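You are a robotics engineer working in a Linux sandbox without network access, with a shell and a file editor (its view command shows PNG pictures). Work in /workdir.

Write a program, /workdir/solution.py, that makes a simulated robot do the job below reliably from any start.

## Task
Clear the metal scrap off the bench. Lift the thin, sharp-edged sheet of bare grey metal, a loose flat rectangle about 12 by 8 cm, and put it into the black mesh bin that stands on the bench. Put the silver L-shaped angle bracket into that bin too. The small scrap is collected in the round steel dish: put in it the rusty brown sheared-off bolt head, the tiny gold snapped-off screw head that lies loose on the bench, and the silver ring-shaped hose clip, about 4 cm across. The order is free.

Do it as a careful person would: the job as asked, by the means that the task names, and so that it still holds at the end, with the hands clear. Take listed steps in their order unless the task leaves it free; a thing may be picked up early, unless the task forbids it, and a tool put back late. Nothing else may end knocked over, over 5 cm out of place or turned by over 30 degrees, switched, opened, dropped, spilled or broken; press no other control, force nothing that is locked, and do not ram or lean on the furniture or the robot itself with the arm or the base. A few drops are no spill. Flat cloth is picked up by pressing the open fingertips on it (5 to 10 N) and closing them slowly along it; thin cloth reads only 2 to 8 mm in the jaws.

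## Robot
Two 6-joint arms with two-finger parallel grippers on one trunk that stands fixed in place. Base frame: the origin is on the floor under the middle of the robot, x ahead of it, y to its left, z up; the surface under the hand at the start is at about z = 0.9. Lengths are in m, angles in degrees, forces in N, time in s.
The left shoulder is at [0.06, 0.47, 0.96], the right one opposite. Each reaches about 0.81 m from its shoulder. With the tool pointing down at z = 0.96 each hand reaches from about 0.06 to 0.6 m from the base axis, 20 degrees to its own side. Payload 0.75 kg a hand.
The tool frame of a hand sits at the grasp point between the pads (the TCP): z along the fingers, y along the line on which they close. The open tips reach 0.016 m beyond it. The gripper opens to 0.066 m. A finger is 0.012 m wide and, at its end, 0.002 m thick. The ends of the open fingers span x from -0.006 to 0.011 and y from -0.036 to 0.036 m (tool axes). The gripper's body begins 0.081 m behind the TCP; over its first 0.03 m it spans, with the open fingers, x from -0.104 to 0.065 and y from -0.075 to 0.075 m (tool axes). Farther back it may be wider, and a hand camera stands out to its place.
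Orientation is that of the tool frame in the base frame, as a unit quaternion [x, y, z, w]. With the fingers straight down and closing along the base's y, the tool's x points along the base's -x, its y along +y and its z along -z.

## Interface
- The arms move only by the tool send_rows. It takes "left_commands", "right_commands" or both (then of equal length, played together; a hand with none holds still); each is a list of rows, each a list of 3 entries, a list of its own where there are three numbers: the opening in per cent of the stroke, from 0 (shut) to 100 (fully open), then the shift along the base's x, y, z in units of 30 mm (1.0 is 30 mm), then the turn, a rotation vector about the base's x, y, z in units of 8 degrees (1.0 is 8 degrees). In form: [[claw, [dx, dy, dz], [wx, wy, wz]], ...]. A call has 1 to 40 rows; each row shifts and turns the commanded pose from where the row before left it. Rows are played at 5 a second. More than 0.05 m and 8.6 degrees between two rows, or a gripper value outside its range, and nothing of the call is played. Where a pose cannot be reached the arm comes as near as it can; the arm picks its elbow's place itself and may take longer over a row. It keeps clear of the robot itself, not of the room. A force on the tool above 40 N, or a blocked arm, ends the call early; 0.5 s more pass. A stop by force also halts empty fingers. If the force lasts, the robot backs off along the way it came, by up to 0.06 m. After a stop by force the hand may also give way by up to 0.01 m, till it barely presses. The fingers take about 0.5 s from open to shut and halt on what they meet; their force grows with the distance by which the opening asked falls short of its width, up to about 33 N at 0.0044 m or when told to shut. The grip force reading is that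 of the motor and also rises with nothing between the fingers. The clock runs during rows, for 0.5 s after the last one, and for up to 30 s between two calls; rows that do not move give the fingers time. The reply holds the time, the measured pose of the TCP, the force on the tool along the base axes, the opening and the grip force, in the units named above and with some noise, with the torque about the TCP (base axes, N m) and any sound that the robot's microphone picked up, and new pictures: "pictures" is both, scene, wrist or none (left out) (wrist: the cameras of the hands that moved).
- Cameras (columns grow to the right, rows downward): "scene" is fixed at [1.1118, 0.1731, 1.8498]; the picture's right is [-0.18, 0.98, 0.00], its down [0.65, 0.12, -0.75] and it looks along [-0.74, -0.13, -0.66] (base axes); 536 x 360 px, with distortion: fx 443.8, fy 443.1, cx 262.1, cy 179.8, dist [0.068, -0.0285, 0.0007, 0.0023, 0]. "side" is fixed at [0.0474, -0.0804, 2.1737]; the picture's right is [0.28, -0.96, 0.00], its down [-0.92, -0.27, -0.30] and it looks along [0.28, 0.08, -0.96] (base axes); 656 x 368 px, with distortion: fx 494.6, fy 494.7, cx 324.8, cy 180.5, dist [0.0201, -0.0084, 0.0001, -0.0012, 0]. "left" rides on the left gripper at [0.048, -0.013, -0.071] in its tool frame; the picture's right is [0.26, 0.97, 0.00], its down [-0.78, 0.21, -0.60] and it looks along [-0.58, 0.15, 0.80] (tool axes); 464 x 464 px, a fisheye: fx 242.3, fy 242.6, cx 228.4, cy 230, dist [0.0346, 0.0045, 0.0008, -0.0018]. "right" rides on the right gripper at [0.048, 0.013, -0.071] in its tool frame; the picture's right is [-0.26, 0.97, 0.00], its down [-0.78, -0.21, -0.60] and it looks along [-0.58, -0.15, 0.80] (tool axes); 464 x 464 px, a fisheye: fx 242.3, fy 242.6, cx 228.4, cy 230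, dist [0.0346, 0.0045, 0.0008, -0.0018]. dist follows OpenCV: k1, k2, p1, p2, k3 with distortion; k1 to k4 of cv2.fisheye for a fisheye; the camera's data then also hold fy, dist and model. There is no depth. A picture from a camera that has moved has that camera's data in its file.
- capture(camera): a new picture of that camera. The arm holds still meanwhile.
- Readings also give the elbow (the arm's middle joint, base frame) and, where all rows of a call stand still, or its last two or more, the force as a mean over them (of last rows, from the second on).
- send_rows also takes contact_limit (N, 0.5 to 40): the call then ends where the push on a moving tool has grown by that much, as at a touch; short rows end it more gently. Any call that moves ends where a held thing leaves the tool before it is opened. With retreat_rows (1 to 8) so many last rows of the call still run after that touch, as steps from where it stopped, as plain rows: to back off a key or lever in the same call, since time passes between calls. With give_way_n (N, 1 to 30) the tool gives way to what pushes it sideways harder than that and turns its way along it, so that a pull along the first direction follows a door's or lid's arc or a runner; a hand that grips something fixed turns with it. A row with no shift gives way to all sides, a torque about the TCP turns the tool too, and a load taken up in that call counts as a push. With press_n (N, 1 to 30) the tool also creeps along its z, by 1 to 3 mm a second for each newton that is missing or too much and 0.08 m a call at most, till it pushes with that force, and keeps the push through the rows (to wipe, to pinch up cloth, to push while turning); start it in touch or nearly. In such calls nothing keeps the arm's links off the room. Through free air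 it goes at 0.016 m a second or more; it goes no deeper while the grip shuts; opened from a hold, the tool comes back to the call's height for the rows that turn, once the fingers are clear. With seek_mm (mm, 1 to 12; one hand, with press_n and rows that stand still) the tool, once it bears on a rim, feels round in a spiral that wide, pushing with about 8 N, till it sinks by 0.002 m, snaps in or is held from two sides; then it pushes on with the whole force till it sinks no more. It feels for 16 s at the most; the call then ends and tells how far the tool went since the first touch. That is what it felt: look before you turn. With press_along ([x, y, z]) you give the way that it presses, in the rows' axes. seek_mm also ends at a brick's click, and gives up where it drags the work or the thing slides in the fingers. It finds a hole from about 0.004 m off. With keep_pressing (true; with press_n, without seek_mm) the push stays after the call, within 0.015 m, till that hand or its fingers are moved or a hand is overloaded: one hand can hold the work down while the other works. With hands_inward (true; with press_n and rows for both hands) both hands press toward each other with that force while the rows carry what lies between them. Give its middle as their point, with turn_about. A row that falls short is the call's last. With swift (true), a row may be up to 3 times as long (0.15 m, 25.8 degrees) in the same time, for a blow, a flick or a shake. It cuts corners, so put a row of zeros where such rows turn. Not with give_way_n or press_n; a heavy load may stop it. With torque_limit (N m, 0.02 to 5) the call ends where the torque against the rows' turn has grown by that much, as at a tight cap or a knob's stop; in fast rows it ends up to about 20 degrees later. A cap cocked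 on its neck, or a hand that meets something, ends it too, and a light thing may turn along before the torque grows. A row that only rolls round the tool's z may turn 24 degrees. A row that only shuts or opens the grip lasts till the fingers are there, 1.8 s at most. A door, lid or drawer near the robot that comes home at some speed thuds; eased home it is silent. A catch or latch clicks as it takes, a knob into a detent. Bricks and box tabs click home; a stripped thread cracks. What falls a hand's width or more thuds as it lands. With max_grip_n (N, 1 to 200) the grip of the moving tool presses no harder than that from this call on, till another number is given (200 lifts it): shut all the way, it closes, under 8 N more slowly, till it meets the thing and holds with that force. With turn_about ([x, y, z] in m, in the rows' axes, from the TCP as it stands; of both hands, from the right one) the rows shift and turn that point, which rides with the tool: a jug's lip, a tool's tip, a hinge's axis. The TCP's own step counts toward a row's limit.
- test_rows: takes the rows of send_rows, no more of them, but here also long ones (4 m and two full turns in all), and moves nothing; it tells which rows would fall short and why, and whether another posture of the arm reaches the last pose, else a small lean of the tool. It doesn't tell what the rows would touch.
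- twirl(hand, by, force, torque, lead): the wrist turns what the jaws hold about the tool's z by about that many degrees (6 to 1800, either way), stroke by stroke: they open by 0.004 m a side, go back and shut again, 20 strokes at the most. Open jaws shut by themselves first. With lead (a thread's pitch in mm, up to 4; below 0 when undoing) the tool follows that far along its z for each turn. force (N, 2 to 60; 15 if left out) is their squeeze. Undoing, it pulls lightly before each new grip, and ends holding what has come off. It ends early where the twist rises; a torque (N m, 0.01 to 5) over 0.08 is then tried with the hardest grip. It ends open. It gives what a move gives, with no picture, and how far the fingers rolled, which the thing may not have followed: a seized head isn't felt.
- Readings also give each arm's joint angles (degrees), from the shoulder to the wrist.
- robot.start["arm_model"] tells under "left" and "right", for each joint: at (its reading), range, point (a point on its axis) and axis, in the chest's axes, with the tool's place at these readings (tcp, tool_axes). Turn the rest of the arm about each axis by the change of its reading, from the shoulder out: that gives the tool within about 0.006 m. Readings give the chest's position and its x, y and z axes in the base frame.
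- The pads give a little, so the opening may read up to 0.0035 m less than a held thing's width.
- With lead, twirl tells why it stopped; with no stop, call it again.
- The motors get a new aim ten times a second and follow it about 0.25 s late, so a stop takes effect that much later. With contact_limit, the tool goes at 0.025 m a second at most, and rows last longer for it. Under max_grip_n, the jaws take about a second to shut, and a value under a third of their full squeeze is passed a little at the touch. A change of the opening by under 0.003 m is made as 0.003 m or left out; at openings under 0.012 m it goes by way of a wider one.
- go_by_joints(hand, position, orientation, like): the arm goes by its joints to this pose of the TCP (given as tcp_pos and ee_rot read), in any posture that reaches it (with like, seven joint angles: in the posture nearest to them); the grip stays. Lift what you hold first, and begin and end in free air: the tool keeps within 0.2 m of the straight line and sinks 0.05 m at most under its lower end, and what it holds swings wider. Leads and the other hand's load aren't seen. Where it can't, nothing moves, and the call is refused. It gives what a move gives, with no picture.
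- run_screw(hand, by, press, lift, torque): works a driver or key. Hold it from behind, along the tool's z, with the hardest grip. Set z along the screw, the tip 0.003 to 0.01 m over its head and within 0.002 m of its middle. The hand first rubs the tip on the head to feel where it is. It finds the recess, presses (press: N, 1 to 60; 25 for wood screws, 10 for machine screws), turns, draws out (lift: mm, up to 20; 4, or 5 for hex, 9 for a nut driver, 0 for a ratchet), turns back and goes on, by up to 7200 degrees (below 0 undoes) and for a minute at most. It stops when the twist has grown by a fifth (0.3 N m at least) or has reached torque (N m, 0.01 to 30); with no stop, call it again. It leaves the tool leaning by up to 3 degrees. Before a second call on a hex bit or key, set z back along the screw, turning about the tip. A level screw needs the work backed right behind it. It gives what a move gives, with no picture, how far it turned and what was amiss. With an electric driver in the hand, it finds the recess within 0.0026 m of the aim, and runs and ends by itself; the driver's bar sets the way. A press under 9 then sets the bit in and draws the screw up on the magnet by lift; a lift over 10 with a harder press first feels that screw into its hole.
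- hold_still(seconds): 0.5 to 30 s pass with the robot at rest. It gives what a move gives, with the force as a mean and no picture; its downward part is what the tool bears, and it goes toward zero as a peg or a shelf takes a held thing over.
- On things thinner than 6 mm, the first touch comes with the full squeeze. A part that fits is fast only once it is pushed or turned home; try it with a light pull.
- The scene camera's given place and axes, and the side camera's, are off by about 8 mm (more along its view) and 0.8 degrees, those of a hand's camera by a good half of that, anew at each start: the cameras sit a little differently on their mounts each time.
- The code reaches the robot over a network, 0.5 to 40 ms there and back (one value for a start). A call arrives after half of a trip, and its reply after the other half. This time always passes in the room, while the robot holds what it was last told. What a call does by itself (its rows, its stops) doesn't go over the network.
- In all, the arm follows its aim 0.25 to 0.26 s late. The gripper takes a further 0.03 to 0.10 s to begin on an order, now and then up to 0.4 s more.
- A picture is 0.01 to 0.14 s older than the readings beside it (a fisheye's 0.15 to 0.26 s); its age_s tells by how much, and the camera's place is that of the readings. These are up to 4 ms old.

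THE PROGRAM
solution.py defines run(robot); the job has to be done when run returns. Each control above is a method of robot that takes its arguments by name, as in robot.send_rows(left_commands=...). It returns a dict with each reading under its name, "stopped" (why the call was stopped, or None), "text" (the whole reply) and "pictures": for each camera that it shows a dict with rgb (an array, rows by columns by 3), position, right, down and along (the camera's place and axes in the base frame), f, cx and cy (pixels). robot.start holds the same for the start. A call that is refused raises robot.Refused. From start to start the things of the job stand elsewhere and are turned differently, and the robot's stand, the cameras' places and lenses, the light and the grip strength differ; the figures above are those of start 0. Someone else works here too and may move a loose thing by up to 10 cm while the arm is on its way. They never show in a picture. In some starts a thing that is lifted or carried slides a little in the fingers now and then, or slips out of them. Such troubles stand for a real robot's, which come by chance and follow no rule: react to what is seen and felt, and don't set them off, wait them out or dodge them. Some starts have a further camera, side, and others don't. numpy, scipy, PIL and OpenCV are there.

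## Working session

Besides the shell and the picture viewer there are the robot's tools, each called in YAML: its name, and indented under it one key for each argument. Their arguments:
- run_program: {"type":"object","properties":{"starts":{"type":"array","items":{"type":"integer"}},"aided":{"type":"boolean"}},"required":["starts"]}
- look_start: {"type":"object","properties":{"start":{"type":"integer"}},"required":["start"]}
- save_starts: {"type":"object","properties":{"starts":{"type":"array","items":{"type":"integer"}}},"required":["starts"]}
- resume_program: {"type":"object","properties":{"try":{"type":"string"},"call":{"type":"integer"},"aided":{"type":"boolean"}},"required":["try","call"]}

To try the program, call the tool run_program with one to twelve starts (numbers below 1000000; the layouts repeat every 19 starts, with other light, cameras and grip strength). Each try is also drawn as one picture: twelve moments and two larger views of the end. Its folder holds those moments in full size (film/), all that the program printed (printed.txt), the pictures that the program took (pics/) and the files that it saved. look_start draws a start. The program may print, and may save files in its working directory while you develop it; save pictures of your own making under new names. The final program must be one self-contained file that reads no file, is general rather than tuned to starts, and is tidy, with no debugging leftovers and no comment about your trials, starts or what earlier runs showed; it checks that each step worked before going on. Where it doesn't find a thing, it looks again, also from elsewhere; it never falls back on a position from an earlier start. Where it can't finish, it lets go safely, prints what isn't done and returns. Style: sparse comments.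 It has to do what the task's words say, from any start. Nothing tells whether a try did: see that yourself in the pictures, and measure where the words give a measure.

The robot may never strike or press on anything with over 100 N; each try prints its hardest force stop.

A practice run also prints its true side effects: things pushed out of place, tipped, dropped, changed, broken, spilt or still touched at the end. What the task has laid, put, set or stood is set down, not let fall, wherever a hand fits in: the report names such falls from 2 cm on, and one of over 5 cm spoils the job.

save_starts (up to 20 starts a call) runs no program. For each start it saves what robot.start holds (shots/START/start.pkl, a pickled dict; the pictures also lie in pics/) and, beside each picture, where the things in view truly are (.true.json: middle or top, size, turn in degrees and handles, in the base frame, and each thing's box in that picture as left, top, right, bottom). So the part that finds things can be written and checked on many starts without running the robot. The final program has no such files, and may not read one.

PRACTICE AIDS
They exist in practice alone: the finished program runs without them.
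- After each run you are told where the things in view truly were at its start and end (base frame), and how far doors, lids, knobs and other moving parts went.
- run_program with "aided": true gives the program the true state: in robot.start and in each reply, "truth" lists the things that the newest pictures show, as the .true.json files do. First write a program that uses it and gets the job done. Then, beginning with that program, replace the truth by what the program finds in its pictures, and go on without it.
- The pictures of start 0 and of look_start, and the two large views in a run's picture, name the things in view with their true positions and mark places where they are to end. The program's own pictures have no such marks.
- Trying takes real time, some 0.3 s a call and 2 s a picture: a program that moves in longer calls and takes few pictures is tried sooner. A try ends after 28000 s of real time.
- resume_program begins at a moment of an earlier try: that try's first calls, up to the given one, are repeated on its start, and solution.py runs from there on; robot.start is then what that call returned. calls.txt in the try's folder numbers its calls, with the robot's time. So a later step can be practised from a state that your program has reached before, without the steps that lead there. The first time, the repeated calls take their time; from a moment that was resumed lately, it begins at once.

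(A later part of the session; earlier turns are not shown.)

```bash
cd /workdir && ls && ls src dev | head -150 && wc -l src/*.py && cat src/e_job.py
```

```text
dev
mk.sh
mkfinal.py
pics
runs
shots
solution.py
src
start0
tab.py
dev:
arm.py
base.py
data.py
dbg1.py
e1.py
e2.py
e3.py
e4.py
e5.py
e6.py
e7.py
f.sh
final_a.txt
final_b.txt
inject.py
inject2.py
inject3.py
inject4.py
lastdish.py
lib.py
log.py
mc.py
mc2.py
mc3.py
mc4.py
mont.py
moved.py
p60.py
p61.py
p62.py
plan_all.py
plan_low.py
rv.py
src_b
sub.py
sumry.py
t1.py
t10.py
t11.py
t12.py
t13.py
t14.py
t15.py
t16.py
t17.py
t18.py
t19.py
t2.py
t20.py
t21.py
t22.py
t23.py
t24.py
t25.py
t26.py
t27.py
t28.py
t3.py
t4.py
t40.py
t41.py
t42.py
t43.py
t44.py
t45.py
t5.py
t50.py
t51.py
t52.py
t53.py
t54.py
t6.py
t7.py
t8.py
t9.py
touch.py
v1.py
v2.py
v3.py
v4.py

src:
a_geom.py
b_see.py
b_things.py
c_arm.py
d_scout.py
e_job.py
   80 src/a_geom.py
  187 src/b_see.py
  319 src/b_things.py
  297 src/c_arm.py
  233 src/d_scout.py
  621 src/e_job.py
 1737 total


# ---------------------------------------------------------------- the job

HOVER = 0.075
CARRY = 0.08
SKIM = DISH_HEIGHT + 0.015
JAW_OPENING = {"clip": STROKE, "bolt": 0.036, "screw": 0.032, "bracket": STROKE}
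HELD_WIDTH = {"clip": (0.0385, 0.053), "bolt": (0.005, 0.019), "screw": (0.001, 0.014), "bracket": (0.0008, 0.04),
              "sheet": (0.0008, 0.007)}
DISH_SPOTS = {"clip": (0.018, 0.0), "bolt": (0.031, 140.0), "screw": (0.031, -140.0)}
SHEET_INSET = 0.016
WRIST_GIVE = 0.005
PINCH_PITCH, PINCH_HEIGHT, PINCH_OPENING, PINCH_OFF_SHOULDER = 12.0, 0.016, 0.046, 0.29
PINCH_LIFTS = [0.0, -0.008, 0.008]
PINCH_WAY = np.array([[0.01, 0, 0], [-0.075, 0, 0], [-0.075, 0, 0.06], [0, 0, 0.07], [0.04, 0, 0.07]])
LEANS = [0, -10, 10, -20, 20, -30, 28, -40]
AHEAD = np.array([1.0, 0.0, 0.0])


def upright_poses(leans):
    heading, lean = grid(np.arange(0, 360, 7.5), leans).T
    return heading, lean, tool_frame(heading, lean)


def lean_cost(lean):
    """Leaning is awkward, most so where it brings the camera down to a grazing view."""
    return (lean / np.where(lean > 0, 13, 20)) ** 2


def tcp_over(xy, rot, floor=BENCH):
    """The TCP that has the lowest part of the fingertips on the floor at that place."""
    tilt = -rot[..., 2, 0]
    bite = (0.001 + 0.004 * np.clip(3 * tilt, -1, 1))[..., None] * rot[..., 0] + (TIP - 0.003) * rot[..., 2]
    return at(xy - bite[..., :2], floor - TIP * rot[..., 2, 2] + 0.007 * np.abs(tilt))


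def ways_to_hold(name, seen):
    """Places to pinch a thing from above: point, closing direction, height of the fingertips and a cost."""
    if name != "bracket":
        return [(seen.xy, seen.yaw + 90, 0.0, 0)]
    table = {"flat": [([0.0015, 0, 0.03], [1, 0, 0], 0.016, 0), ([0.0015, 0, 0.03], [0, 1, 0], 0.016, 3)],
             "on edge": [([0.0015, 0, 0.025], [1, 0, 0], 0.01, 0), ([0.025, 0, 0.0015], [0, 0, 1], 0.01, 0)],
             "tent": [([0, 0, 0], [0, 1, 0], 0.01, 0)]}[seen.lie]
    ends = [bracket_points(np.array([point, np.add(point, way)]), seen.lie, seen.xy, seen.yaw)
            for point, way, *_ in table]
    return [(a[:2], float(bearing(b - a)), *hold[2:]) for (a, b), hold in zip(ends, table)]


def bracket_balls(seen):
    pts = [[0.0015, y, d][::s] for s in (1, -1) for y in (-0.009, 0.009) for d in (0.008, 0.025, 0.042)]
    return np.c_[bracket_points(np.array(pts), seen.lie, seen.xy, seen.yaw), np.full(len(pts), 0.013)]


def sheet_load(rot, inset=SHEET_INSET, yaw=90.0):
    """Balls over the pinched sheet, in the tool's frame."""
    ahead, left = (grid(np.linspace(-0.05, 0.05, 5), [-0.03, 0, 0.03]) @ turn(2, yaw)[:2, :2].T).T
    return np.c_[left * rot[1, 0], 0 * left, ahead + inset + 0.015, np.full(len(left), 0.016)]


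def holds(arm, name):
    return arm.width > 0.8 * HELD_WIDTH[name][0]


def check_hold(arm, name):
    if not holds(arm, name):
        raise Setback("the %s slipped out of the fingers" % name)


class Grasp:
    def __init__(self, arm, cost, pos, rot, hold=0):
        self.arm, self.cost, self.pos, self.rot, self.hold = arm, cost, pos, rot, hold


class Job:
    def __init__(self, robot):
        self.robot, self.room = robot, Room()
        self.arms = Arm(robot, "left", self.room), Arm(robot, "right", self.room)
        self.arms[0].other, self.arms[1].other = self.arms[::-1]
        self.scout = Scout(robot, self.room, self.arms)
        self.done, self.dropped, self.misses = set(), {}, {name: [] for name in FINDERS}
        self.failed_pinches, self.spots_taken = 0, {}

    # -- choosing poses

    def shunned(self, name, arms, rot):
        """Extra cost of poses like those that have failed on this thing."""
        return sum(4 * (norm(turn_between(g.rot, rot)) < 35) + 1.5 for g in self.misses[name] if g.arm in arms)

    def grasp_for(self, arm, name, seen, margin):
        """The arm's best way to take a thing from above."""
        heading, lean, rot = upright_poses(LEANS)
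        opening, options = JAW_OPENING[name], []
        for hold, (xy, closing, height, penalty) in enumerate(ways_to_hold(name, seen)):
            pos = tcp_over(xy, rot, BENCH + height)
            skew = np.abs(wrap(heading + 90 - closing, 180))
            cost = penalty + lean_cost(lean) + arm.rate(pos, rot, opening, skip=(name,), margin=margin)
            cost += 0.5 * arm.rate(pos + HOVER * UP, rot, skip=(name,), margin=margin)
            cost += arm.turn_cost(rot) + arm.overreach(pos + CARRY * UP, rot) + self.shunned(name, [arm], rot)
            cost += 6 * ramp(self.room.edge + 0.015 - pos[:, 0] + np.abs(rot[:, 0, 1]) * opening / 2, 0, 0.015)
            if name == "clip":
                cost += np.where(skew < 40, (skew / 30) ** 2, 15)
            if name == "bracket":
                cost += np.where(skew < 16, (skew / 6) ** 2, np.inf)
            i = np.argmin(cost)
            options.append(Grasp(arm, cost[i], pos[i], rot[i], hold))
        return min(options, key=lambda grasp: grasp.cost)

    def setting_pose(self, arm, xy, floor, opening, load, leans, skip=()):
        _, lean, rot = upright_poses(leans)
        pos = tcp_over(xy, rot, floor)
        cost = ((lean - leans[0]) / 16) ** 2 + arm.rate(pos, rot, opening, load, skip)
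        cost += 0.5 * arm.rate(pos + HOVER * UP, rot, STROKE, load, skip)
        cost += arm.turn_cost(rot)
        i = np.argmin(cost)
        return Grasp(arm, cost[i], pos[i], rot[i])

    def dish_pose(self, arm, name):
        """The best way to set a thing on the dish's floor, beside what lies there already."""
        (radius, usual), options = DISH_SPOTS[name], []
        for swing in range(-135, 181, 45):
            spot = radius * toward(usual + swing)
            pose = self.setting_pose(arm, self.room.dish + spot, BENCH + DISH_FLOOR, JAW_OPENING[name], Arm.NO_LOAD,
                                     LEANS, ("dish", name))
            apart = min((norm(spot - place) - BULK[other][0] for other, place in self.spots_taken.items()), default=1)
            pose.cost += abs(swing) / 45 + 8 * ramp(BULK[name][0] - apart, -0.008, 0.002)
            options.append(pose)
        return min(options, key=lambda pose: pose.cost)

    def bin_poses(self, arm, load):
        """The pose to come in from, above the rim, and the deepest safe pose to let go; None if there is none."""
        centre, rim = self.room.bin, BENCH + BIN_HEIGHT
        lean, swing, short, z, slant = grid(np.arange(10, 71, 10), [-24, -12, 0, 12, 24], np.arange(-0.02, 0.11, 0.015),
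                                            rim + np.arange(-0.12, 0.1, 0.015), [0, 1]).T
        heading = arm.heading_to(centre) + swing
        pos, rot = at(centre - short[:, None] * toward(heading), z), tool_frame(heading, lean)
        balls = pos[:, None] + load[:, :3] @ np.swapaxes(rot, -1, -2)
        inside = (norm(balls[..., :2] - centre) + load[:, 3]).max(-1) < BIN_RIM - 0.028
        way = UP - slant[:, None] * rot[..., 2]
        climb_out = np.maximum(rim + 0.05 - (balls[..., 2] - load[:, 3]).min(-1), 0.0)
        entry = pos + way * (climb_out / way[:, 2])[:, None]
        pos, rot, entry = pos[inside], rot[inside], entry[inside]
        cost = (pos[:, 2] - rim) / 0.025
        for t in np.linspace(0, 1, 5):
            cost += arm.rate(pos + t * (entry - pos), rot, 0.04, load, margin=0.03) / 5
        i = np.argmin(cost)
        return (entry[i], pos[i], rot[i]) if np.isfinite(cost[i]) else None

    def delivers(self, arm, name):
        if name in DISH_SPOTS:
            return np.isfinite(self.dish_pose(arm, name).cost)
        if len(arm.load):
            load = arm.load
        elif name == "sheet":
            load = sheet_load(self.pinch_pose(arm, 0.0)[1], SHEET_INSET + 0.01) + [0, 0, 0, 0.004]
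        else:
            load = np.c_[0.035 * circle(6), np.tile([0.015, 0.018], (6, 1))]
        return self.bin_poses(arm, load) is not None

    def choose_grasp(self, name):
        """The best grasp of either hand; it comes close to the bin only for a thing that lies at its foot."""
        seen, delivering = self.scout.leads[name], [arm for arm in self.arms if self.delivers(arm, name)]
        if not delivering:
            raise Blocked("no hand gets to where the %s belongs" % name)
        for margin in (0.018, 0.005, -0.008):
            grasp = min((self.grasp_for(arm, name, seen, margin) for arm in self.arms),
                        key=lambda grasp: grasp.cost + 12 * (grasp.arm not in delivering))
            if np.isfinite(grasp.cost):
                return grasp
        self.scout.misleads[name].append(seen.xy)
        self.scout.lose(name, seen.xy)
        raise Setback("no hand gets at the %s" % name)

    # -- taking from above

    def look_from(self, pose, name, above=HOVER):
        self.misses[name].append(pose)
        pose.arm.go(pose.pos + above * UP, pose.rot)
        seen = self.scout.steady(pose.arm, name)
        self.misses[name].pop()
        return seen

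    def hover(self, name):
        """Brings a hand over the thing, as often as its place or the best way to it changes."""
        grasp = self.choose_grasp(name)
        for _ in range(5):
            arm = grasp.arm
            LOG("hover", name, arm.side, round(grasp.cost, 1), grasp.pos.round(3), np.degrees(np.arccos(-grasp.rot[2, 2])).round(), bearing(-grasp.rot[:, 0]).round(), grasp.hold)
            self.look_from(grasp, name)
            self.scout.bin_moved()
            there, grasp = grasp, self.choose_grasp(name)
            if (grasp.arm is arm and norm(grasp.pos - there.pos) < 0.025
                    and norm(turn_between(there.rot, grasp.rot)) < 25):
                break
        return grasp

    def aim_at(self, grasp, name, floor=BENCH):
        """Corrects the grasp's place by a new picture; tells whether the thing still showed there."""
        arm, before = grasp.arm, self.scout.leads[name]
        view = self.scout.hand_view(arm)
        view.pos = view.pos + (BENCH - floor) * UP
        seen = self.scout.spot(view, name, before.xy, 0.04)
        LOG("aim", name, arm.pos.round(4), seen and (seen.xy.round(4), round(seen.quality, 2), round(seen.yaw)))
        if seen is None or seen.lie != before.lie:
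            return False
        (xy, closing, *_), (old_xy, old_closing, *_) = (ways_to_hold(name, s)[grasp.hold] for s in (seen, before))
        if norm(xy - old_xy) > 0.02 or name == "bracket" and abs(wrap(closing - old_closing, 180)) > 15:
            return False
        self.scout.set_lead(name, seen)
        grasp.pos = at(tcp_over(xy, grasp.rot), grasp.pos[2])
        return True

    def touch_down(self, grasp, name):
        """Sets the fingertips on the bench round a small thing, anew if a picture shows them off its middle."""
        arm = grasp.arm
        arm.sink(grasp.pos + 0.022 * UP)
        self.aim_at(grasp, name)
        for tries_left in (2, 1, 0):
            if not arm.feel(-UP, grasp.pos):
                raise Setback("the fingers felt no bench under the %s" % name)
            self.aim_at(grasp, name, BENCH + arm.pos[2] - grasp.pos[2])
            miss = at(grasp.pos - arm.pos, 0.0) @ arm.rot
            LOG("miss", (miss * 1e3).round(1))
            if not tries_left or np.all(np.abs(miss[:2]) < [0.004, 0.006]):
                break
            arm.rise(grasp.pos[2] + 0.035)
            arm.sink(grasp.pos + 0.022 * UP)

    def take(self, name):
        grasp = self.hover(name)
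        arm = grasp.arm
        self.misses[name].append(grasp)
        arm.jaws(JAW_OPENING[name])
        arm.go(grasp.pos + 0.045 * UP, grasp.rot)
        if not (self.aim_at(grasp, name) or self.aim_at(grasp, name)):
            raise Setback("the %s is no longer under the hand" % name)
        if name == "bracket":
            for height in (0.025, 0.008, 0.0, 0.0):
                arm.sink(grasp.pos + height * UP)
        else:
            self.touch_down(grasp, name)
        self.grip(arm, name, self.load_of(arm, name))
        arm.rise(grasp.pos[2] + CARRY)
        check_hold(arm, name)
        self.misses[name].pop()
        return arm

    def load_of(self, arm, name):
        seen = self.scout.leads[name]
        if name == "bracket":
            balls = bracket_balls(seen)
        else:
            radius = max(BULK[name][0] - 0.006, 0.0)
            balls = np.c_[at(seen.xy + radius * circle(8), BENCH + 0.006), np.full(8, 0.006)]
        return np.c_[(balls[:, :3] - arm.pos) @ arm.rot, balls[:, 3]]

    def grip(self, arm, name, load):
        """Closes gently, so that a thing caught askew isn't squeezed out, and only then with the whole force."""
        arm.shut(gently=True)
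        LOG("gentle", arm.width, arm.force)
        low, high = HELD_WIDTH[name]
        if not low < arm.width < high:
            raise Setback("the jaws missed the %s" % name)
        arm.shut(gently=False)
        LOG("grip", name, arm.width, arm.force)
        check_hold(arm, name)
        arm.load, arm.taken_at = load, (arm.pos.copy(), arm.aim_rot)
        self.scout.set_lead(name, None)
        self.dropped.pop(name, None)

    # -- putting away

    def set_down(self, arm, name, pos):
        """Lowers the held thing till it touches, and lets go."""
        arm.sink(pos + 0.024 * UP)
        arm.feel(-UP, pos, early=0.018)
        check_hold(arm, name)
        arm.load = Arm.NO_LOAD
        self.let_go(arm, pos[2] + HOVER)

    def let_go(self, arm, height):
        """Opens a little and draws the hand up; a level hand first backs out from the bench's edge."""
        arm.jaws(arm.width + 0.014)
        if arm.rot[2, 2] > -0.5:
            arm.shift((self.room.edge - 0.085 - arm.pos[0]) * AHEAD)
        arm.rise(height)
        arm.jaws(STROKE)

    def gate_to(self, arm, name, pos, rot):
        """The handiest start of a level line to a pose over the dish, far enough out for the soft arm to dip once."""
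        gates = at(self.room.dish + (DISH_RIM + BULK[name][0] + 0.06) * circle(24), pos[2])
        way = np.linspace(gates, pos, 8)
        way = np.concatenate([way, way[:3] - 0.02 * UP, way[:1] + (CARRY - SKIM) * UP])
        cost = arm.rate(way, np.broadcast_to(rot, way.shape + (3,)), arm.width, arm.load).sum(0) / 4
< truncated lines 402-434 >
... < 0.007:
                self.skim_in(arm, name, above, pose.rot)
                return pose.pos + at(seen.xy - expected, 0.0)
        raise Setback("the dish was not found standing still")

    def in_dish(self, arm, name):
        view = self.scout.hand_view(arm)
        self.scout.note_dish(find_dish(view, self.room.dish, 0.14))
        seen = self.scout.spot(view, name, self.room.dish, DISH_RIM - 0.006 - BULK[name][0], BENCH + DISH_FLOOR)
        LOG("in dish", name, seen and ((seen.xy - self.room.dish).round(3), round(seen.quality, 2)))
        return seen is not None

    def look_into_dish(self, name):
        """Whether the thing lies in the dish, as seen from up to three sides."""
        heading, lean, back = grid(np.arange(0, 360, 7.5), [0, 15], [0.02, 0.05, 0.08]).T
        rot, cost = tool_frame(heading, lean), 40 * back
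        for _ in range(3):
            pos = at(self.room.dish - back[:, None] * toward(heading), BENCH + 0.1)
            floor = at(self.room.dish + 0.045 * circle(12), BENCH + DISH_FLOOR)
            arm, pos, chosen = self.scout.vantage(self.arms, pos, rot, floor, cost)
            cost += 8 * (norm(turn_between(chosen, rot)) < 50)
            arm.go(pos, chosen)
            if self.in_dish(arm, name):
                return True
        return False

    def rule_out_bench(self, name, near):
        """Makes sure that a thing whose arrival was neither seen nor heard doesn't lie on the bench."""
        self.scout.lose(name, near)
        self.scout.search([name], 4)
        if self.scout.sees(name):
            raise Setback("the %s lies on the bench again" % name)
        print("The %s is off the bench, but its arrival could not be confirmed." % name)

    def put_in_dish(self, arm, name):
        pos = self.over_dish(arm, name)
        self.set_down(arm, name, pos)
        self.spots_taken[name] = pos[:2] - self.room.dish
        if not (self.in_dish(arm, name) or self.look_into_dish(name)):
            self.rule_out_bench(name, self.room.dish)

    def put_in_bin(self, arm, name):
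        self.scout.bin_moved()
        for _ in range(4):
            poses = self.bin_poses(arm, arm.load)
            if poses is None:
                raise Setback("the %s hand can't reach into the bin" % arm.side)
            entry, low, rot = poses
            arm.travel(entry + 0.01 * UP, rot)
            arm.settle(entry, 0.006, 2)
            LOG("bin", entry.round(3), low.round(3), np.degrees(np.arccos(-rot[2, 2])).round(), self.room.bin.round(3))
            if not self.scout.bin_moved():
                break
        else:
            raise Setback("the bin was not found standing still")
        for part in (0.5, 1.0):
            arm.shift(part * (low - arm.pos))
        check_hold(arm, name)
        LOG("release", (arm.pos - low).round(3), arm.gaps(arm.inverse(arm.pos, arm.rot)[0]).round(3))
        arm.load = Arm.NO_LOAD
        arm.jaws(0.04)
        landed = arm.heard
        for part in (0.5, 1.0):
            arm.shift(part * (entry - arm.pos))
        arm.jaws(STROKE)
        if not landed:
            self.rule_out_bench(name, self.room.bin)

    def hand_over(self, arm, name):
        """Sets the thing down where the other hand can take it."""
        room, sheet = self.room, self.scout.leads.get("sheet")
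        spots = grid(np.arange(room.edge + 0.06, 0.5, 0.03), np.arange(-0.3, 0.31, 0.03))
        free = np.minimum(room.low_gap(at(spots, BENCH)), room.bin_gap(at(spots, BENCH)) - 0.03) > 0.06
        if sheet is not None:
            free &= norm(spots - sheet.xy) > 0.12
        taken_pos, taken_rot = arm.taken_at
        lean = math.degrees(math.atan2(-taken_rot[2, 0], -taken_rot[2, 2]))
        leans, options = [lean] if name == "bracket" else [lean, 0, 10, 20], []
        for xy in spots[free]:
            mine = self.setting_pose(arm, xy, BENCH, JAW_OPENING[name], arm.load, leans)
            theirs = self.setting_pose(arm.other, xy, BENCH, STROKE, Arm.NO_LOAD, [0, 10, 20])
            options.append((mine.cost + 2 * theirs.cost, mine))
        cost, pose = min(options, key=lambda option: option[0], default=(np.inf, None))
        if not np.isfinite(cost):
            raise Blocked("there is no place to pass the %s on" % name)
        pos = at(pose.pos, taken_pos[2])
        LOG("hand over", name, pos.round(3), round(cost, 1))
        arm.travel(pos + CARRY * UP, pose.rot)
        self.set_down(arm, name, pos)
        self.scout.lose(name, pos)
        self.scout.scan(arm, self.scout.hand_view(arm), [name])

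    # -- the sheet

    def pinch_pose(self, arm, y):
        """The hand nearly level before the bench's edge, one finger over the other."""
        rot = tool_frame(0.0, 90 - PINCH_PITCH, -90.0 if arm.side == "right" else 90.0)
        return np.array([self.room.edge - 0.01, y, BENCH + PINCH_HEIGHT]), rot

    def pinch_cost(self, arm, y, sheet):
        """How awkward it is to slide the sheet to that place on the edge and to lift it off there."""
        pos, rot = self.pinch_pose(arm, y)
        costs = arm.rate(pos + PINCH_WAY, np.tile(rot, (len(PINCH_WAY), 1, 1)), load=sheet_load(rot), margin=0.025)
        costs[-1] = min(costs[-1], 40)
        stops = [sheet.xy, np.array([self.room.edge + 0.052, y]), np.array([self.room.edge + 0.028, y])]
        drags = sum(self.drag_pose(a, b).cost for a, b in zip(stops, stops[1:]))
        return costs.mean() + drags / 2 + abs(y - sheet.xy[1]) / 0.06

    def choose_pinch(self):
        """The hand and the place on the edge; a sheet that lies too close to the bin is drawn out first."""
        arms = [arm for arm in self.arms if self.delivers(arm, "sheet")]
        for _ in range(5):
            sheet = self.scout.leads["sheet"]
            options = [(self.pinch_cost(arm, y, sheet), arm, y) for arm in arms
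                       for y in arm.shoulder[1] - np.sign(arm.shoulder[1]) * np.arange(PINCH_OFF_SHOULDER, 0.55, 0.02)]
            cost, arm, y = min(options, key=lambda option: option[0], default=(np.inf, None, None))
            if np.isfinite(cost):
                return arm, y
            away = toward(bearing(sheet.xy - self.room.bin))
            goal = np.maximum(sheet.xy + 0.035 * away - [0.04, 0], [self.room.edge + 0.06, -np.inf])
            LOG("draw out", sheet.xy.round(3), goal.round(3))
            if not arms or goal[0] > sheet.xy[0] - 0.01 or norm(sheet.xy - self.room.bin) > 0.3:
                break
            self.drag_sheet(sheet.xy, goal, 0.025 * away, 0.02)
        raise Blocked("there is no way to take the sheet")

    def drag_pose(self, start, end):
        _, lean, rot = upright_poses(LEANS[:6])
        options = []
        for arm in self.arms:
            cost = 2 * lean_cost(lean) + sum(arm.rate(tcp_over(xy, rot) + h * UP, rot, 0.0, margin=0.025)
                                             for xy in np.linspace(start, end, 5) for h in (0.003, HOVER)) / 5
            cost += self.shunned("sheet", [arm], rot)
            i = np.argmin(cost)
            options.append(Grasp(arm, cost[i], tcp_over(start, rot[i]), rot[i]))
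        return min(options, key=lambda grasp: grasp.cost)

    def view_sheet(self):
        """The sheet and the x of the bench's edge before it, both from one picture taken from above."""
        sheet, edge = self.scout.leads["sheet"], self.room.edge
        heading, lean, x, y, z = grid(np.arange(-90, 91, 15), [-20, -10, 0, 10, 20], np.arange(0, 0.13, 0.03),
                                      [-0.04, 0, 0.04], [0.13, 0.17]).T
        pts = np.vstack([sheet_outline(np.array([[*sheet.xy, 1, sheet.yaw]]), -0.01)[0],
                         at(grid([edge - 0.02, edge + 0.02], sheet.xy[1] + np.linspace(-0.15, 0.15, 15)), BENCH)])
        rot = tool_frame(heading, lean)
        cost = (heading / 60) ** 2 + 20 * z + self.shunned("sheet", self.arms, rot)
        arm, pos, rot = self.scout.vantage(self.arms, np.c_[edge + x, sheet.xy[1] + y, BENCH + z], rot, pts, cost)
        sheet, view = self.look_from(Grasp(arm, 0.0, pos, rot), "sheet", 0.0)
        edge, _, quality = find_edge(view, sheet.xy[1], 0.17, (edge - 0.05, edge + 0.05))
        LOG("sheet", arm.side, sheet.xy.round(4), round(edge, 4), round(quality, 2), round(self.room.edge, 4))
        return sheet, edge if quality > 0.4 else None

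    def drag_sheet(self, start, end, press, leeway):
        """Presses the shut fingertips that far off the sheet's middle and slides it, if it still lies at its start."""
        pose = self.drag_pose(start + press, end + press)
        if not np.isfinite(pose.cost):
            raise Setback("no hand can slide the sheet")
        arm = pose.arm
        seen, _ = self.look_from(pose, "sheet")
        if norm(seen.xy - start) > leeway:
            return
        arm.jaws(0.0)
        pos = tcp_over(seen.xy + press, pose.rot, BENCH + 0.003)
        arm.sink(pos + 0.022 * UP)
        if not arm.feel(-UP, pos):
            raise Setback("the fingers felt no sheet")
        view = self.scout.hand_view(arm)
        LOG("under", np.nanmean(around(view, view.grey, arm.pos[:2], arm.pos[2] - TIP, (0.012, 0.02))).round(2), middling(around(view, view.grey, arm.pos[:2], arm.pos[2] - TIP, (0.012, 0.02))))
        if middling(around(view, view.grey, arm.pos[:2], arm.pos[2] - TIP, (0.012, 0.02))) < 0.3:
            raise Setback("the sheet is no longer under the hand")
        arm.shift(-0.005 * UP)
        goal, slack = arm.pos[:2] + (end - start) * (1 + WRIST_GIVE / norm(end - start)), arm.aim - arm.pos
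        for _ in range(12):
            left = goal - arm.pos[:2]
            LOG("drag", (left * 1e3).round(1), arm.force, round((arm.aim - arm.pos)[2] * 1e3, 1))
            if abs(left[0]) < 0.0015 and abs(left[1]) < 0.01:
                break
            arm.shift(at(left * min(0.75, 0.05 / norm(left)), 0.0), 0.008)
        arm.shift(at(slack - (arm.aim - arm.pos), 0.0))
        LOG("eased", ((goal - arm.pos[:2]) * 1e3).round(1), arm.force)
        arm.rise(pos[2] + 0.05)
        arm.jaws(STROKE)
        seen.xy = seen.xy + end - start

    def take_sheet(self):
        """Slides the sheet part way over the bench's edge and pinches it there by its faces."""
        arm, y = self.choose_pinch()
        LOG("pinch at", arm.side, round(y, 3))
        last_seen = np.inf
        for _ in range(7):
            sheet, edge = self.view_sheet()
            inset = sheet.xy[0] - (self.room.edge if edge is None else edge)
            if edge is not None and inset < SHEET_INSET + 0.008 and abs(sheet.xy[1] - y) < 0.03:
                break
            last_leg = edge is not None and inset < 0.075 and abs(sheet.xy[1] - y) < 0.025
            goal = [sheet.xy[0] - inset + SHEET_INSET, sheet.xy[1]] if last_leg else [sheet.xy[0] - inset + 0.052, y]
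            lies_still, last_seen = norm(sheet.xy - last_seen) < 0.01, sheet.xy
            self.drag_sheet(sheet.xy, np.array(goal), [0.012 if last_leg else 0, 0], 0.06 if lies_still else 0.03)
        else:
            raise Setback("the sheet would not slide to the edge")
        pos, rot = self.pinch_pose(arm, sheet.xy[1])
        pos[2] += PINCH_LIFTS[self.failed_pinches % len(PINCH_LIFTS)]
        arm.go(pos - 0.075 * AHEAD + 0.05 * UP, rot)
        self.failed_pinches += 1
        arm.jaws(PINCH_OPENING)
        arm.shift(-0.04 * UP)
        arm.settle(pos - 0.06 * AHEAD, 0.003, 5)
        self.scout.hand_view(arm)  #dbg
        if not arm.feel(AHEAD, pos, 0.035, 0.035):
            raise Setback("the lower finger did not find the bench's edge")
        arm.settle(arm.pos - 0.006 * AHEAD, 0.002, 3)
        self.scout.hand_view(arm)  #dbg
        self.grip(arm, "sheet", sheet_load(rot, inset, sheet.yaw))
        self.failed_pinches -= 1
        self.scout.hand_view(arm)  #dbg
        arm.rise(BENCH + 0.04)
        inward = 0.04 * (AHEAD + UP)
        roomy = arm.gaps(arm.inverse(arm.pos + inward, rot)[0])[0] > 0.025
        arm.shift(inward if roomy else 0.04 * UP)
        check_hold(arm, "sheet")
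        return arm

    # -- the whole

    def recover(self, name):
        """Leaves both hands empty, open and clear of the bench."""
        for arm in self.arms:
            if len(arm.load) and holds(arm, name):
                pos, rot = arm.taken_at
                arm.travel(pos + CARRY * UP, rot)
                self.set_down(arm, name, pos)
                self.scout.lose(name, pos)
            elif len(arm.load):
                self.dropped[name] = arm.pos + arm.rot @ arm.load[:, :3].mean(0)
                arm.load = Arm.NO_LOAD
                self.scout.lose(name, arm.pos)
            if arm.pos[2] < BENCH + HOVER:
                self.let_go(arm, BENCH + HOVER)
            if arm.claw < 100:
                arm.jaws(STROKE)

    def fell_in(self, name):
        """Whether a thing that slipped out of the fingers and isn't on the bench has landed where it belongs."""
        spot = self.dropped.get(name)
        if spot is None or self.scout.sees(name):
            return False
        if name in DISH_SPOTS:
            return norm(spot[:2] - self.room.dish) < DISH_RIM + 0.1 and self.look_into_dish(name)
        return norm(spot[:2] - self.room.bin) < BIN_RIM + 0.04 and spot[2] > BENCH + BIN_HEIGHT - 0.15

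    def clear(self, name):
        """One try at putting a thing where it belongs."""
        self.scout.search([name])
        if not self.fell_in(name):
            if self.scout.leads[name] is None or self.room.bin is None or self.room.dish is None:
                raise Setback("the %s or its container was not found" % name)
            arm = self.take_sheet() if name == "sheet" else self.take(name)
            if name != "sheet" and not self.delivers(arm, name):
                self.hand_over(arm, name)
                return
            (self.put_in_dish if name in DISH_SPOTS else self.put_in_bin)(arm, name)
        self.scout.set_lead(name, None)
        self.done.add(name)

    def work(self):
        attempt(self.scout.begin)
        attempt(self.scout.search, FINDERS)
        for name in list(FINDERS) * 2:
            for _ in range(4):
                setback = name not in self.done and attempt(self.clear, name)
                if setback:
                    attempt(self.recover, name)
                if isinstance(setback, Blocked):
                    break
        for arm in self.arms:
            attempt(arm.park)


def attempt(step, *args):
    """Runs a step and gives back what went wrong, if anything did."""
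    try:
        step(*args)
    except Exception as setback:
        LOG("" if isinstance(setback, Setback) else "CRASH " + __import__("traceback").format_exc())
        print("Setback: %s." % setback)
        return setback
    return None


def run(robot):
    job = Job(robot)
    with np.errstate(invalid="ignore"):
        job.work()
    missing = [name for name in FINDERS if name not in job.done]
    print("Not done: " + ", ".join(missing) if missing else "All the scrap is cleared.")
```

```bash
cd /workdir && sed -n 268,330p src/e_job.py; echo ------; cat src/c_arm.py
```

```text
        self.scout.set_lead(name, None)
        self.dropped.pop(name, None)

    # -- putting away

    def set_down(self, arm, name, pos):
        """Lowers the held thing till it touches, and lets go."""
        arm.sink(pos + 0.024 * UP)
        arm.feel(-UP, pos, early=0.018)
        check_hold(arm, name)
        arm.load = Arm.NO_LOAD
        self.let_go(arm, pos[2] + HOVER)

    def let_go(self, arm, height):
        """Opens a little and draws the hand up; a level hand first backs out from the bench's edge."""
        arm.jaws(arm.width + 0.014)
        if arm.rot[2, 2] > -0.5:
            arm.shift((self.room.edge - 0.085 - arm.pos[0]) * AHEAD)
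        arm.rise(height)
        arm.jaws(STROKE)

    def gate_to(self, arm, name, pos, rot):
        """The handiest start of a level line to a pose over the dish, far enough out for the soft arm to dip once."""
        gates = at(self.room.dish + (DISH_RIM + BULK[name][0] + 0.06) * circle(24), pos[2])
        way = np.linspace(gates, pos, 8)
        way = np.concatenate([way, way[:3] - 0.02 * UP, way[:1] + (CARRY - SKIM) * UP])
        cost = arm.rate(way, np.broadcast_to(rot, way.shape + (3,)), arm.width, arm.load).sum(0) / 4
        cost += arm.overreach(gates, rot) + norm(gates - arm.pos) / 0.04
        cost += 6 * ramp(self.room.edge + 0.06 - gates[:, 0], 0, 0.03)
        return gates[np.argmin(cost)] if np.isfinite(cost.min()) else pos

    def skim_in(self, arm, name, pos, rot):
        """Carries the thing in just above the rim, so that it hasn't far to fall if it slips."""
        turning = norm(turn_between(arm.aim_rot, rot))
        if norm(arm.pos - pos) > 0.05 or turning > 25:
            gate = self.gate_to(arm, name, pos, rot)
            arm.travel(gate + (CARRY - SKIM) * UP, rot)
            LOG("gate", gate.round(3), arm.pos.round(3), self.room.dish.round(3))
            arm.sink(gate)
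        elif turning > 1:
            arm.travel(arm.aim, rot)
        for _ in range(10):
            left = pos - arm.pos
            LOG("skim", round(norm(arm.pos[:2] - self.room.dish), 3), (left * 1e3).round(1), arm.force)
            if norm(left) < 0.006:
                break
            arm.shift(at(left * 0.025 / max(norm(left), 0.025), left[2]))

    def over_dish(self, arm, name):
        """Brings the hand over the thing's spot in the dish and sees that the dish stands still there."""
        for _ in range(6):
            pose, expected = self.dish_pose(arm, name), self.room.dish
            if not np.isfinite(pose.cost):
                raise Setback("the %s hand can't reach the dish" % arm.side)
            hang = BULK[name][0] * norm(pose.rot[:2] @ arm.taken_at[1][2])
            above = pose.pos + (SKIM - DISH_FLOOR + hang) * UP
            self.skim_in(arm, name, above, pose.rot)
            seen = self.scout.check_dish(arm)
            LOG("dish", arm.pos.round(3), seen and (seen.xy.round(4), round(seen.quality, 2)))
            if seen is not None and norm(seen.xy - expected) < 0.007:
                self.skim_in(arm, name, above, pose.rot)
                return pose.pos + at(seen.xy - expected, 0.0)
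        raise Setback("the dish was not found standing still")
------

# ---------------------------------------------------------------- arms

class Room:
    """What the arms have to keep clear of."""

    def __init__(self):
        self.bin = None
        self.dish = None
        self.edge = STAND_FRONT + 0.05
        self.lumps = {}

    def bin_gap(self, pts):
        if self.bin is None:
            return np.full(pts.shape[:-1], 1.0)
        here = np.stack([norm(pts[..., :2] - self.bin) - BIN_FOOT, pts[..., 2] - BENCH], -1)
        wall = np.array([BIN_RIM - BIN_FOOT, BIN_HEIGHT])
        along = np.clip(here @ wall / (wall @ wall), 0, 1)
        return norm(here - along[..., None] * wall) - 0.004

    def low_gap(self, pts, skip=()):
        """Distance to the dish and to what lies about, as upright cylinders; of a skipped dish the wall is left."""
        gap = np.full(pts.shape[:-1], 1.0)
        if self.dish is not None:
            outside = norm(pts[..., :2] - self.dish) - DISH_RIM
            gap = corner_gap(np.abs(outside) if "dish" in skip else outside - 0.003, pts[..., 2] - BENCH - DISH_HEIGHT)
        for name, (xy, radius, height) in self.lumps.items():
            if name not in skip:
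                gap = np.minimum(gap, corner_gap(norm(pts[..., :2] - xy) - radius, pts[..., 2] - BENCH - height))
        return gap

    def top_gap(self, pts):
        bench = corner_gap(self.edge - pts[..., 0], pts[..., 2] - BENCH)
        stand = corner_gap(pts[..., 0] - STAND_FRONT, pts[..., 2] - STAND_TOP)
        return np.minimum(bench, stand)


def corner_gap(a, b):
    return np.where((a > 0) & (b > 0), np.hypot(a, b), np.maximum(a, b))


class Arm:
    LIMITS = np.array([[-150, 150], [-98, 66], [10, 170], [-160, 160], [12, 122], [-162, 162]], float)
    BODY = np.array([
        [0.017, 0.06, -0.09, 0.02], [-0.017, 0.06, -0.09, 0.02], [0.017, -0.06, -0.09, 0.02],
        [-0.017, -0.06, -0.09, 0.02], [0, 0.025, -0.09, 0.034], [0, -0.025, -0.09, 0.034],
        [0.046, 0, -0.08, 0.023], [-0.098, 0.014, -0.117, 0.02], [-0.098, -0.014, -0.117, 0.02],
        [-0.06, 0, -0.128, 0.026], [0, 0, -0.13, 0.036], [0, 0, -0.165, 0.042], [0, 0, -0.2, 0.043]])
    NO_LOAD = np.zeros((0, 4))

    def __init__(self, robot, side, room):
        self.robot, self.side, self.room = robot, side, room
        model = robot.start["arm_model"][side]
        joints = np.array(model["point"], float)
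        upper = joints[3] - joints[1]
        self.shoulder = joints[1] + robot.start["chest position"]
        self.lengths = norm(upper), norm(joints[5] - joints[3]), norm(model["tcp"] - joints[5])
        self.crank = math.degrees(math.atan2(upper[0], upper[2])) - model["at"][1]
        self.other = None
        self.claw = 100.0
        self.load = self.NO_LOAD
        self.taken_at = None
        self.read(robot.start)
        self.aim, self.aim_rot = self.pos.copy(), self.rot.copy()
        self.home = self.pos.copy(), self.rot.copy()

    def read(self, reply):
        self.pos = np.array(reply[self.side + "_tcp_pos"], float)
        self.rot = Rotation.from_quat(reply[self.side + "_ee_rot"]).as_matrix()
        self.force = np.array(reply[self.side + "_ft_force"], float)
        self.width = float(reply[self.side + "_grip_width"])
        self.heard = bool(reply.get("heard"))

    def heading_to(self, xy):
        return float(bearing(xy[:2] - self.shoulder[:2]))

    def forward(self, q):
        """Elbow, wrist, TCP and tool axes for rows of joint angles."""
        waist = turn(2, q[..., 0])
        elbow = self.shoulder + self.lengths[0] * (waist @ turn(1, q[..., 1] + self.crank))[..., 2]
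        fore = waist @ turn(1, q[..., 1] + q[..., 2])
        wrist = elbow + self.lengths[1] * fore[..., 2]
        rot = fore @ turn(2, q[..., 3]) @ turn(1, q[..., 4]) @ turn(2, q[..., 5])
        return elbow, wrist, wrist + self.lengths[2] * rot[..., 2], rot

    def inverse(self, pos, rot):
        """Joint angles with the elbow up, and whether they lie well within the joints' ranges."""
        a, b, c = self.lengths
        w = pos - c * rot[..., 2] - self.shoulder
        d = norm(w)
        bend = np.arccos(np.clip((d * d - a * a - b * b) / (2 * a * b), -1, 1))
        upper = np.arctan2(norm(w[..., :2]), w[..., 2]) - np.arctan2(b * np.sin(bend), a + b * np.cos(bend))
        waist, fore = bearing(w), np.degrees(upper + bend)
        m = np.swapaxes(turn(2, waist) @ turn(1, fore), -1, -2) @ rot
        lift = np.degrees(upper) - self.crank
        q = np.stack([waist, lift, fore - lift, bearing(m[..., 2]),
                      np.degrees(np.arccos(np.clip(m[..., 2, 2], -1, 1))),
                      np.degrees(np.arctan2(m[..., 2, 1], -m[..., 2, 0]))], -1)
        return q, self.within(q) & (d < a + b - 0.008) & (norm(w[..., :2]) > 0.09)

    def unstretched(self, pos, rot):
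        """The place itself, or the nearest one that the arm is long enough for."""
        a, b, c = self.lengths
        w = pos - c * rot[:, 2] - self.shoulder
        return pos - w * max(0.0, 1 - (a + b - 0.004) / norm(w))

    def within(self, q):
        return np.all((q >= self.LIMITS[:, 0]) & (q <= self.LIMITS[:, 1]), -1)

    def spheres(self, q, opening=None, load=None):
        """Centres and radii of balls that cover the forearm, the hand and its load."""
        half = (self.width if opening is None else opening) / 2
        fingers = [[0, s * (half + y), z, r] for s in (-1, 1)
                   for y, z, r in ((0.001, 0.01, 0.007), (0.004, -0.01, 0.013), (0.012, -0.042, 0.026))]
        hand = np.vstack([fingers, self.BODY, self.load if load is None else load])
        elbow, wrist, pos, rot = self.forward(q)
        steps = np.linspace(0, 0.88, 8)[:, None]
        fore = elbow[..., None, :] + steps * (wrist - elbow)[..., None, :]
        centres = np.concatenate([pos[..., None, :] + hand[:, :3] @ np.swapaxes(rot, -1, -2), fore], -2)
        return centres, np.concatenate([hand[:, 3], np.full(len(steps), 0.035)])

    def gaps(self, q, opening=None, load=None, skip=()):
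        """Free space toward the bin, the low things, and the bench and stand."""
        pts, radii = self.spheres(q, opening, load)
        room = self.room
        return np.stack([(g - radii).min(-1) for g in
                         (room.bin_gap(pts), room.low_gap(pts, skip), room.top_gap(pts))], -1)

    def rate(self, pos, rot, opening=STROKE, load=NO_LOAD, skip=(), margin=0.018):
        """How awkward each pose is for this arm; infinite where it can't be taken safely."""
        q, reached = self.inverse(pos, rot)
        cost = np.full(reached.shape, np.inf)
        q = q[reached]
        to_bin, to_things, _ = self.gaps(q, opening, load, skip).T
        strain = np.maximum([(0.07 - to_bin) / 0.02, (0.015 - to_things) / 0.007, (45 - q[:, 2]) / 15,
                             np.abs(q[:, 3]) / 120, np.abs(q[:, 5]) / 120], 0)
        cost[reached] = np.where((to_bin > margin) & (to_things > 0), (strain ** 2).sum(0), np.inf)
        return cost

    def overreach(self, pos, rot):
        """Extra cost far out, where the arm sags and its joints' friction reads as a large force."""
        bend = self.inverse(pos, rot)[0][..., 2]
        return 13 * ramp(norm(pos[..., :2] - self.shoulder[:2]), 0.63, 0.68) + 4 * ramp(-bend, -48, -30)

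    def turn_cost(self, rot):
        return norm(turn_between(self.aim_rot, rot)) / 120

    def room_to_move(self, q):
        """The gaps, the distance to the other hand, and how far a load is in over the bench."""
        _, _, tcp, rot = self.forward(q)
        apart = norm(tcp - self.other.pos) - 0.24
        over_bench = np.ones_like(apart)
        if len(self.load):
            over_bench = (tcp + rot @ self.load[:, :3].mean(0))[..., 0] - self.room.edge
        return np.concatenate([self.gaps(q), apart[..., None], over_bench[..., None]], -1)

    def plan(self, goal):
        """Joint-space corners of a short free path, by way of up to two resting postures; a load is kept low."""
        start = self.inverse(self.aim, self.aim_rot)[0]
        ends = self.room_to_move(np.array([start, goal]))
        reach, height, lean, heading = grid([0.22, 0.32, 0.42, 0.5], [1.0, 1.08, 1.2, 1.33], [0, 30, 65],
                                            np.linspace(start[0], goal[0], 5).tolist()
                                            + [start[0] - 20, start[0] + 20, goal[0] - 20, goal[0] + 20]).T
        vias, ok = self.inverse(at(self.shoulder[:2] + reach[:, None] * toward(heading), height),
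                                tool_frame(heading, lean))
        vias = vias[ok]
        vias = np.vstack([np.c_[vias[:, :5], np.full(len(vias), roll)] for roll in (start[5], goal[5])])

        def cost(a, b):
            return norm((a - b) * [1, 1, 1, 0.5, 0.5, 0.2])

        demands = [(0.045, 0.05, np.inf), (0.03, 0.05, np.inf), (0.025, 0.025, np.inf), (0.018, -1.0, np.inf)]
        if len(self.load):
            top = self.forward(np.array([start, goal]))[2][:, 2].max()
            demands[:0] = [(0.045, 0.05, top + 0.05), (0.045, 0.05, top + 0.1), (0.035, 0.05, top + 0.1),
                           (0.03, 0.025, top + 0.1)]
        for margin, over_bench, ceiling in demands:
            wanted = np.array([margin, 0.03, 0.03, 0.03, over_bench])

            def free(a, b, gap_a, gap_b):
                t = np.linspace(0, 1, int(cost(a, b) / 2.0) + 3)[:, None]
                ease = np.clip(cost(a, b) * np.array([t, 1 - t]) / 25.0 - 0.4, 0, 1)
                need = np.minimum(*(np.minimum(g, wanted) * (1 - e) + wanted * e for g, e in zip((gap_a, gap_b), ease)))
                return np.all(self.room_to_move(a + t * (b - a)) >= need - 0.004)

            if free(start, goal, *ends):
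                return [start, goal]
            open_vias = vias[np.all(self.room_to_move(vias) >= wanted, -1) & (self.forward(vias)[2][:, 2] < ceiling)]
            open_vias = open_vias[np.argsort(cost(start, open_vias) + cost(open_vias, goal))][:250]
            first, last = [], []
            for via in open_vias:
                out, back = free(start, via, ends[0], wanted), free(via, goal, wanted, ends[1])
                if out and back:
                    return [start, via, goal]
                first += [via] * bool(out)
                last += [via] * bool(back)
            pairs = sorted(itertools.product(first[:30], last[:30]),
                           key=lambda v: cost(start, v[0]) + cost(*v) + cost(v[1], goal))
            for a, b in pairs[:300]:
                if free(a, b, wanted, wanted):
                    return [start, a, b, goal]
        raise Setback("no free path for the %s arm" % self.side)

    def play(self, poses, **options):
        """Sends the poses as rows, then a row of rest."""
        poses = [(self.unstretched(pos, rot), rot) for pos, rot in poses]
        poses.append(poses[-1])
        for i in range(0, len(poses), 40):
            rows, before = [], (self.aim, self.aim_rot)
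            for pos, rot in poses[i:i + 40]:
                rows.append([self.claw, ((pos - self.aim) / 0.03).tolist(),
                             (turn_between(self.aim_rot, rot) / 8.0).tolist()])
                self.aim, self.aim_rot = pos, rot
            try:
                reply = self.robot.send_rows(**{self.side + "_commands": rows}, **options)
            except self.robot.Refused as refusal:
                self.aim, self.aim_rot = before
                raise Setback("a move of the %s arm was refused: %s" % (self.side, refusal))
            self.read(reply)
            if reply["stopped"] or "out of reach" in reply["text"] or norm(self.aim - self.pos) > 0.055:
                LOG("TEXT", reply["text"], self.aim, self.pos)
                self.aim, self.aim_rot = self.pos.copy(), self.rot.copy()
                raise Setback("the %s arm did not get there (%s)" % (self.side, reply["stopped"] or "out of reach"))
        return reply

    def follow(self, corners, step=0.03):
        poses = []
        for a, b in zip(corners, corners[1:]):
            _, _, pos, rot = self.forward(np.linspace(a, b, 25))
            swing = max(norm(turn_between(r0, r1)) for r0, r1 in zip(rot, rot[1:]))
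            count = math.ceil(24 * max(norm(np.diff(pos, axis=0)).max() / step, swing / 7.0, 0.01))
            _, _, pos, rot = self.forward(np.linspace(a, b, count + 1)[1:])
            poses += list(zip(pos, rot)) + [(pos[-1], rot[-1])]
        self.play(poses[:-1])

    def travel(self, pos, rot):
        self.follow(self.plan(self.inverse(np.asarray(pos, float), rot)[0]), 0.022 if len(self.load) else 0.03)

    def shift(self, by, step=0.015):
        """Moves the aim along a straight line."""
        count = max(1, math.ceil(norm(by) / step))
        self.play((self.aim + np.asarray(by) * (i + 1) / count, self.aim_rot) for i in range(count))

    def settle(self, pos, tolerance=0.002, tries=3):
        """Works the soft arm to a place by its readings."""
        for _ in range(tries):
            if norm(pos - self.pos) > tolerance:
                self.shift(pos - self.pos)

    def sink(self, pos):
        """Goes over a place by the readings, and down toward its height if it is above that."""
        self.shift(np.minimum(pos - self.pos, [np.inf, np.inf, 0.0]), 0.012)

    def rise(self, z):
        """Goes straight up till the readings show that height."""
        self.shift(max(z - self.aim[2], 0.0) * UP, 0.012)
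        for _ in range(2):
            if self.pos[2] < z - 0.004:
                self.shift((z - self.pos[2]) * UP)

    def feel(self, way, expected, early=0.012, late=0.014):
        """Creeps along a line till something holds the hand back, eases off, and tells if that was where expected."""
        trail = []
        for _ in range(40):
            aside = expected - self.pos
            ahead = aside @ way
            if ahead < -late:
                break
            trail.append(((self.aim - self.pos) @ way, self.pos @ way, -self.force @ way))
            LOG("feel", round(ahead * 1e3, 1), np.round(np.array(trail[-1]) * [1e3, 1e3, 1], 1), np.round((aside - ahead * way) * 1e3, 1))
            if len(trail) > 2:
                lag, gone, push = np.subtract(trail[-1], trail[-3])
                behind, _, force = trail[-1]
                touched = gone < 0.0018 and push > 3.0 and force > 6.0 or gone < 0.0006 and behind > 0.009
                blocked = gone < 0.005 and push > 5.0 and force > 21.0
                if blocked or touched and ahead < early:
                    self.shift(-lag * way)
                    return ahead < early
            stride = np.clip((ahead - early) / 2, 0.003, 0.012)
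            self.shift(stride * way + np.clip(0.6 * (aside - ahead * way), -0.004, 0.004))
        return False

    def jaws(self, opening):
        self.claw = float(np.clip(100.0 * opening / STROKE, 0, 100))
        self.play([(self.aim, self.aim_rot)] * 3)

    def shut(self, gently):
        self.claw = 0.0
        self.play([(self.aim, self.aim_rot)] * (7 if gently else 2), max_grip_n=10 if gently else 200)

    def park(self):
        if norm(self.aim - self.home[0]) > 0.001:
            self.travel(*self.home)

    def go(self, pos, rot):
        self.other.park()
        self.travel(pos, rot)
```

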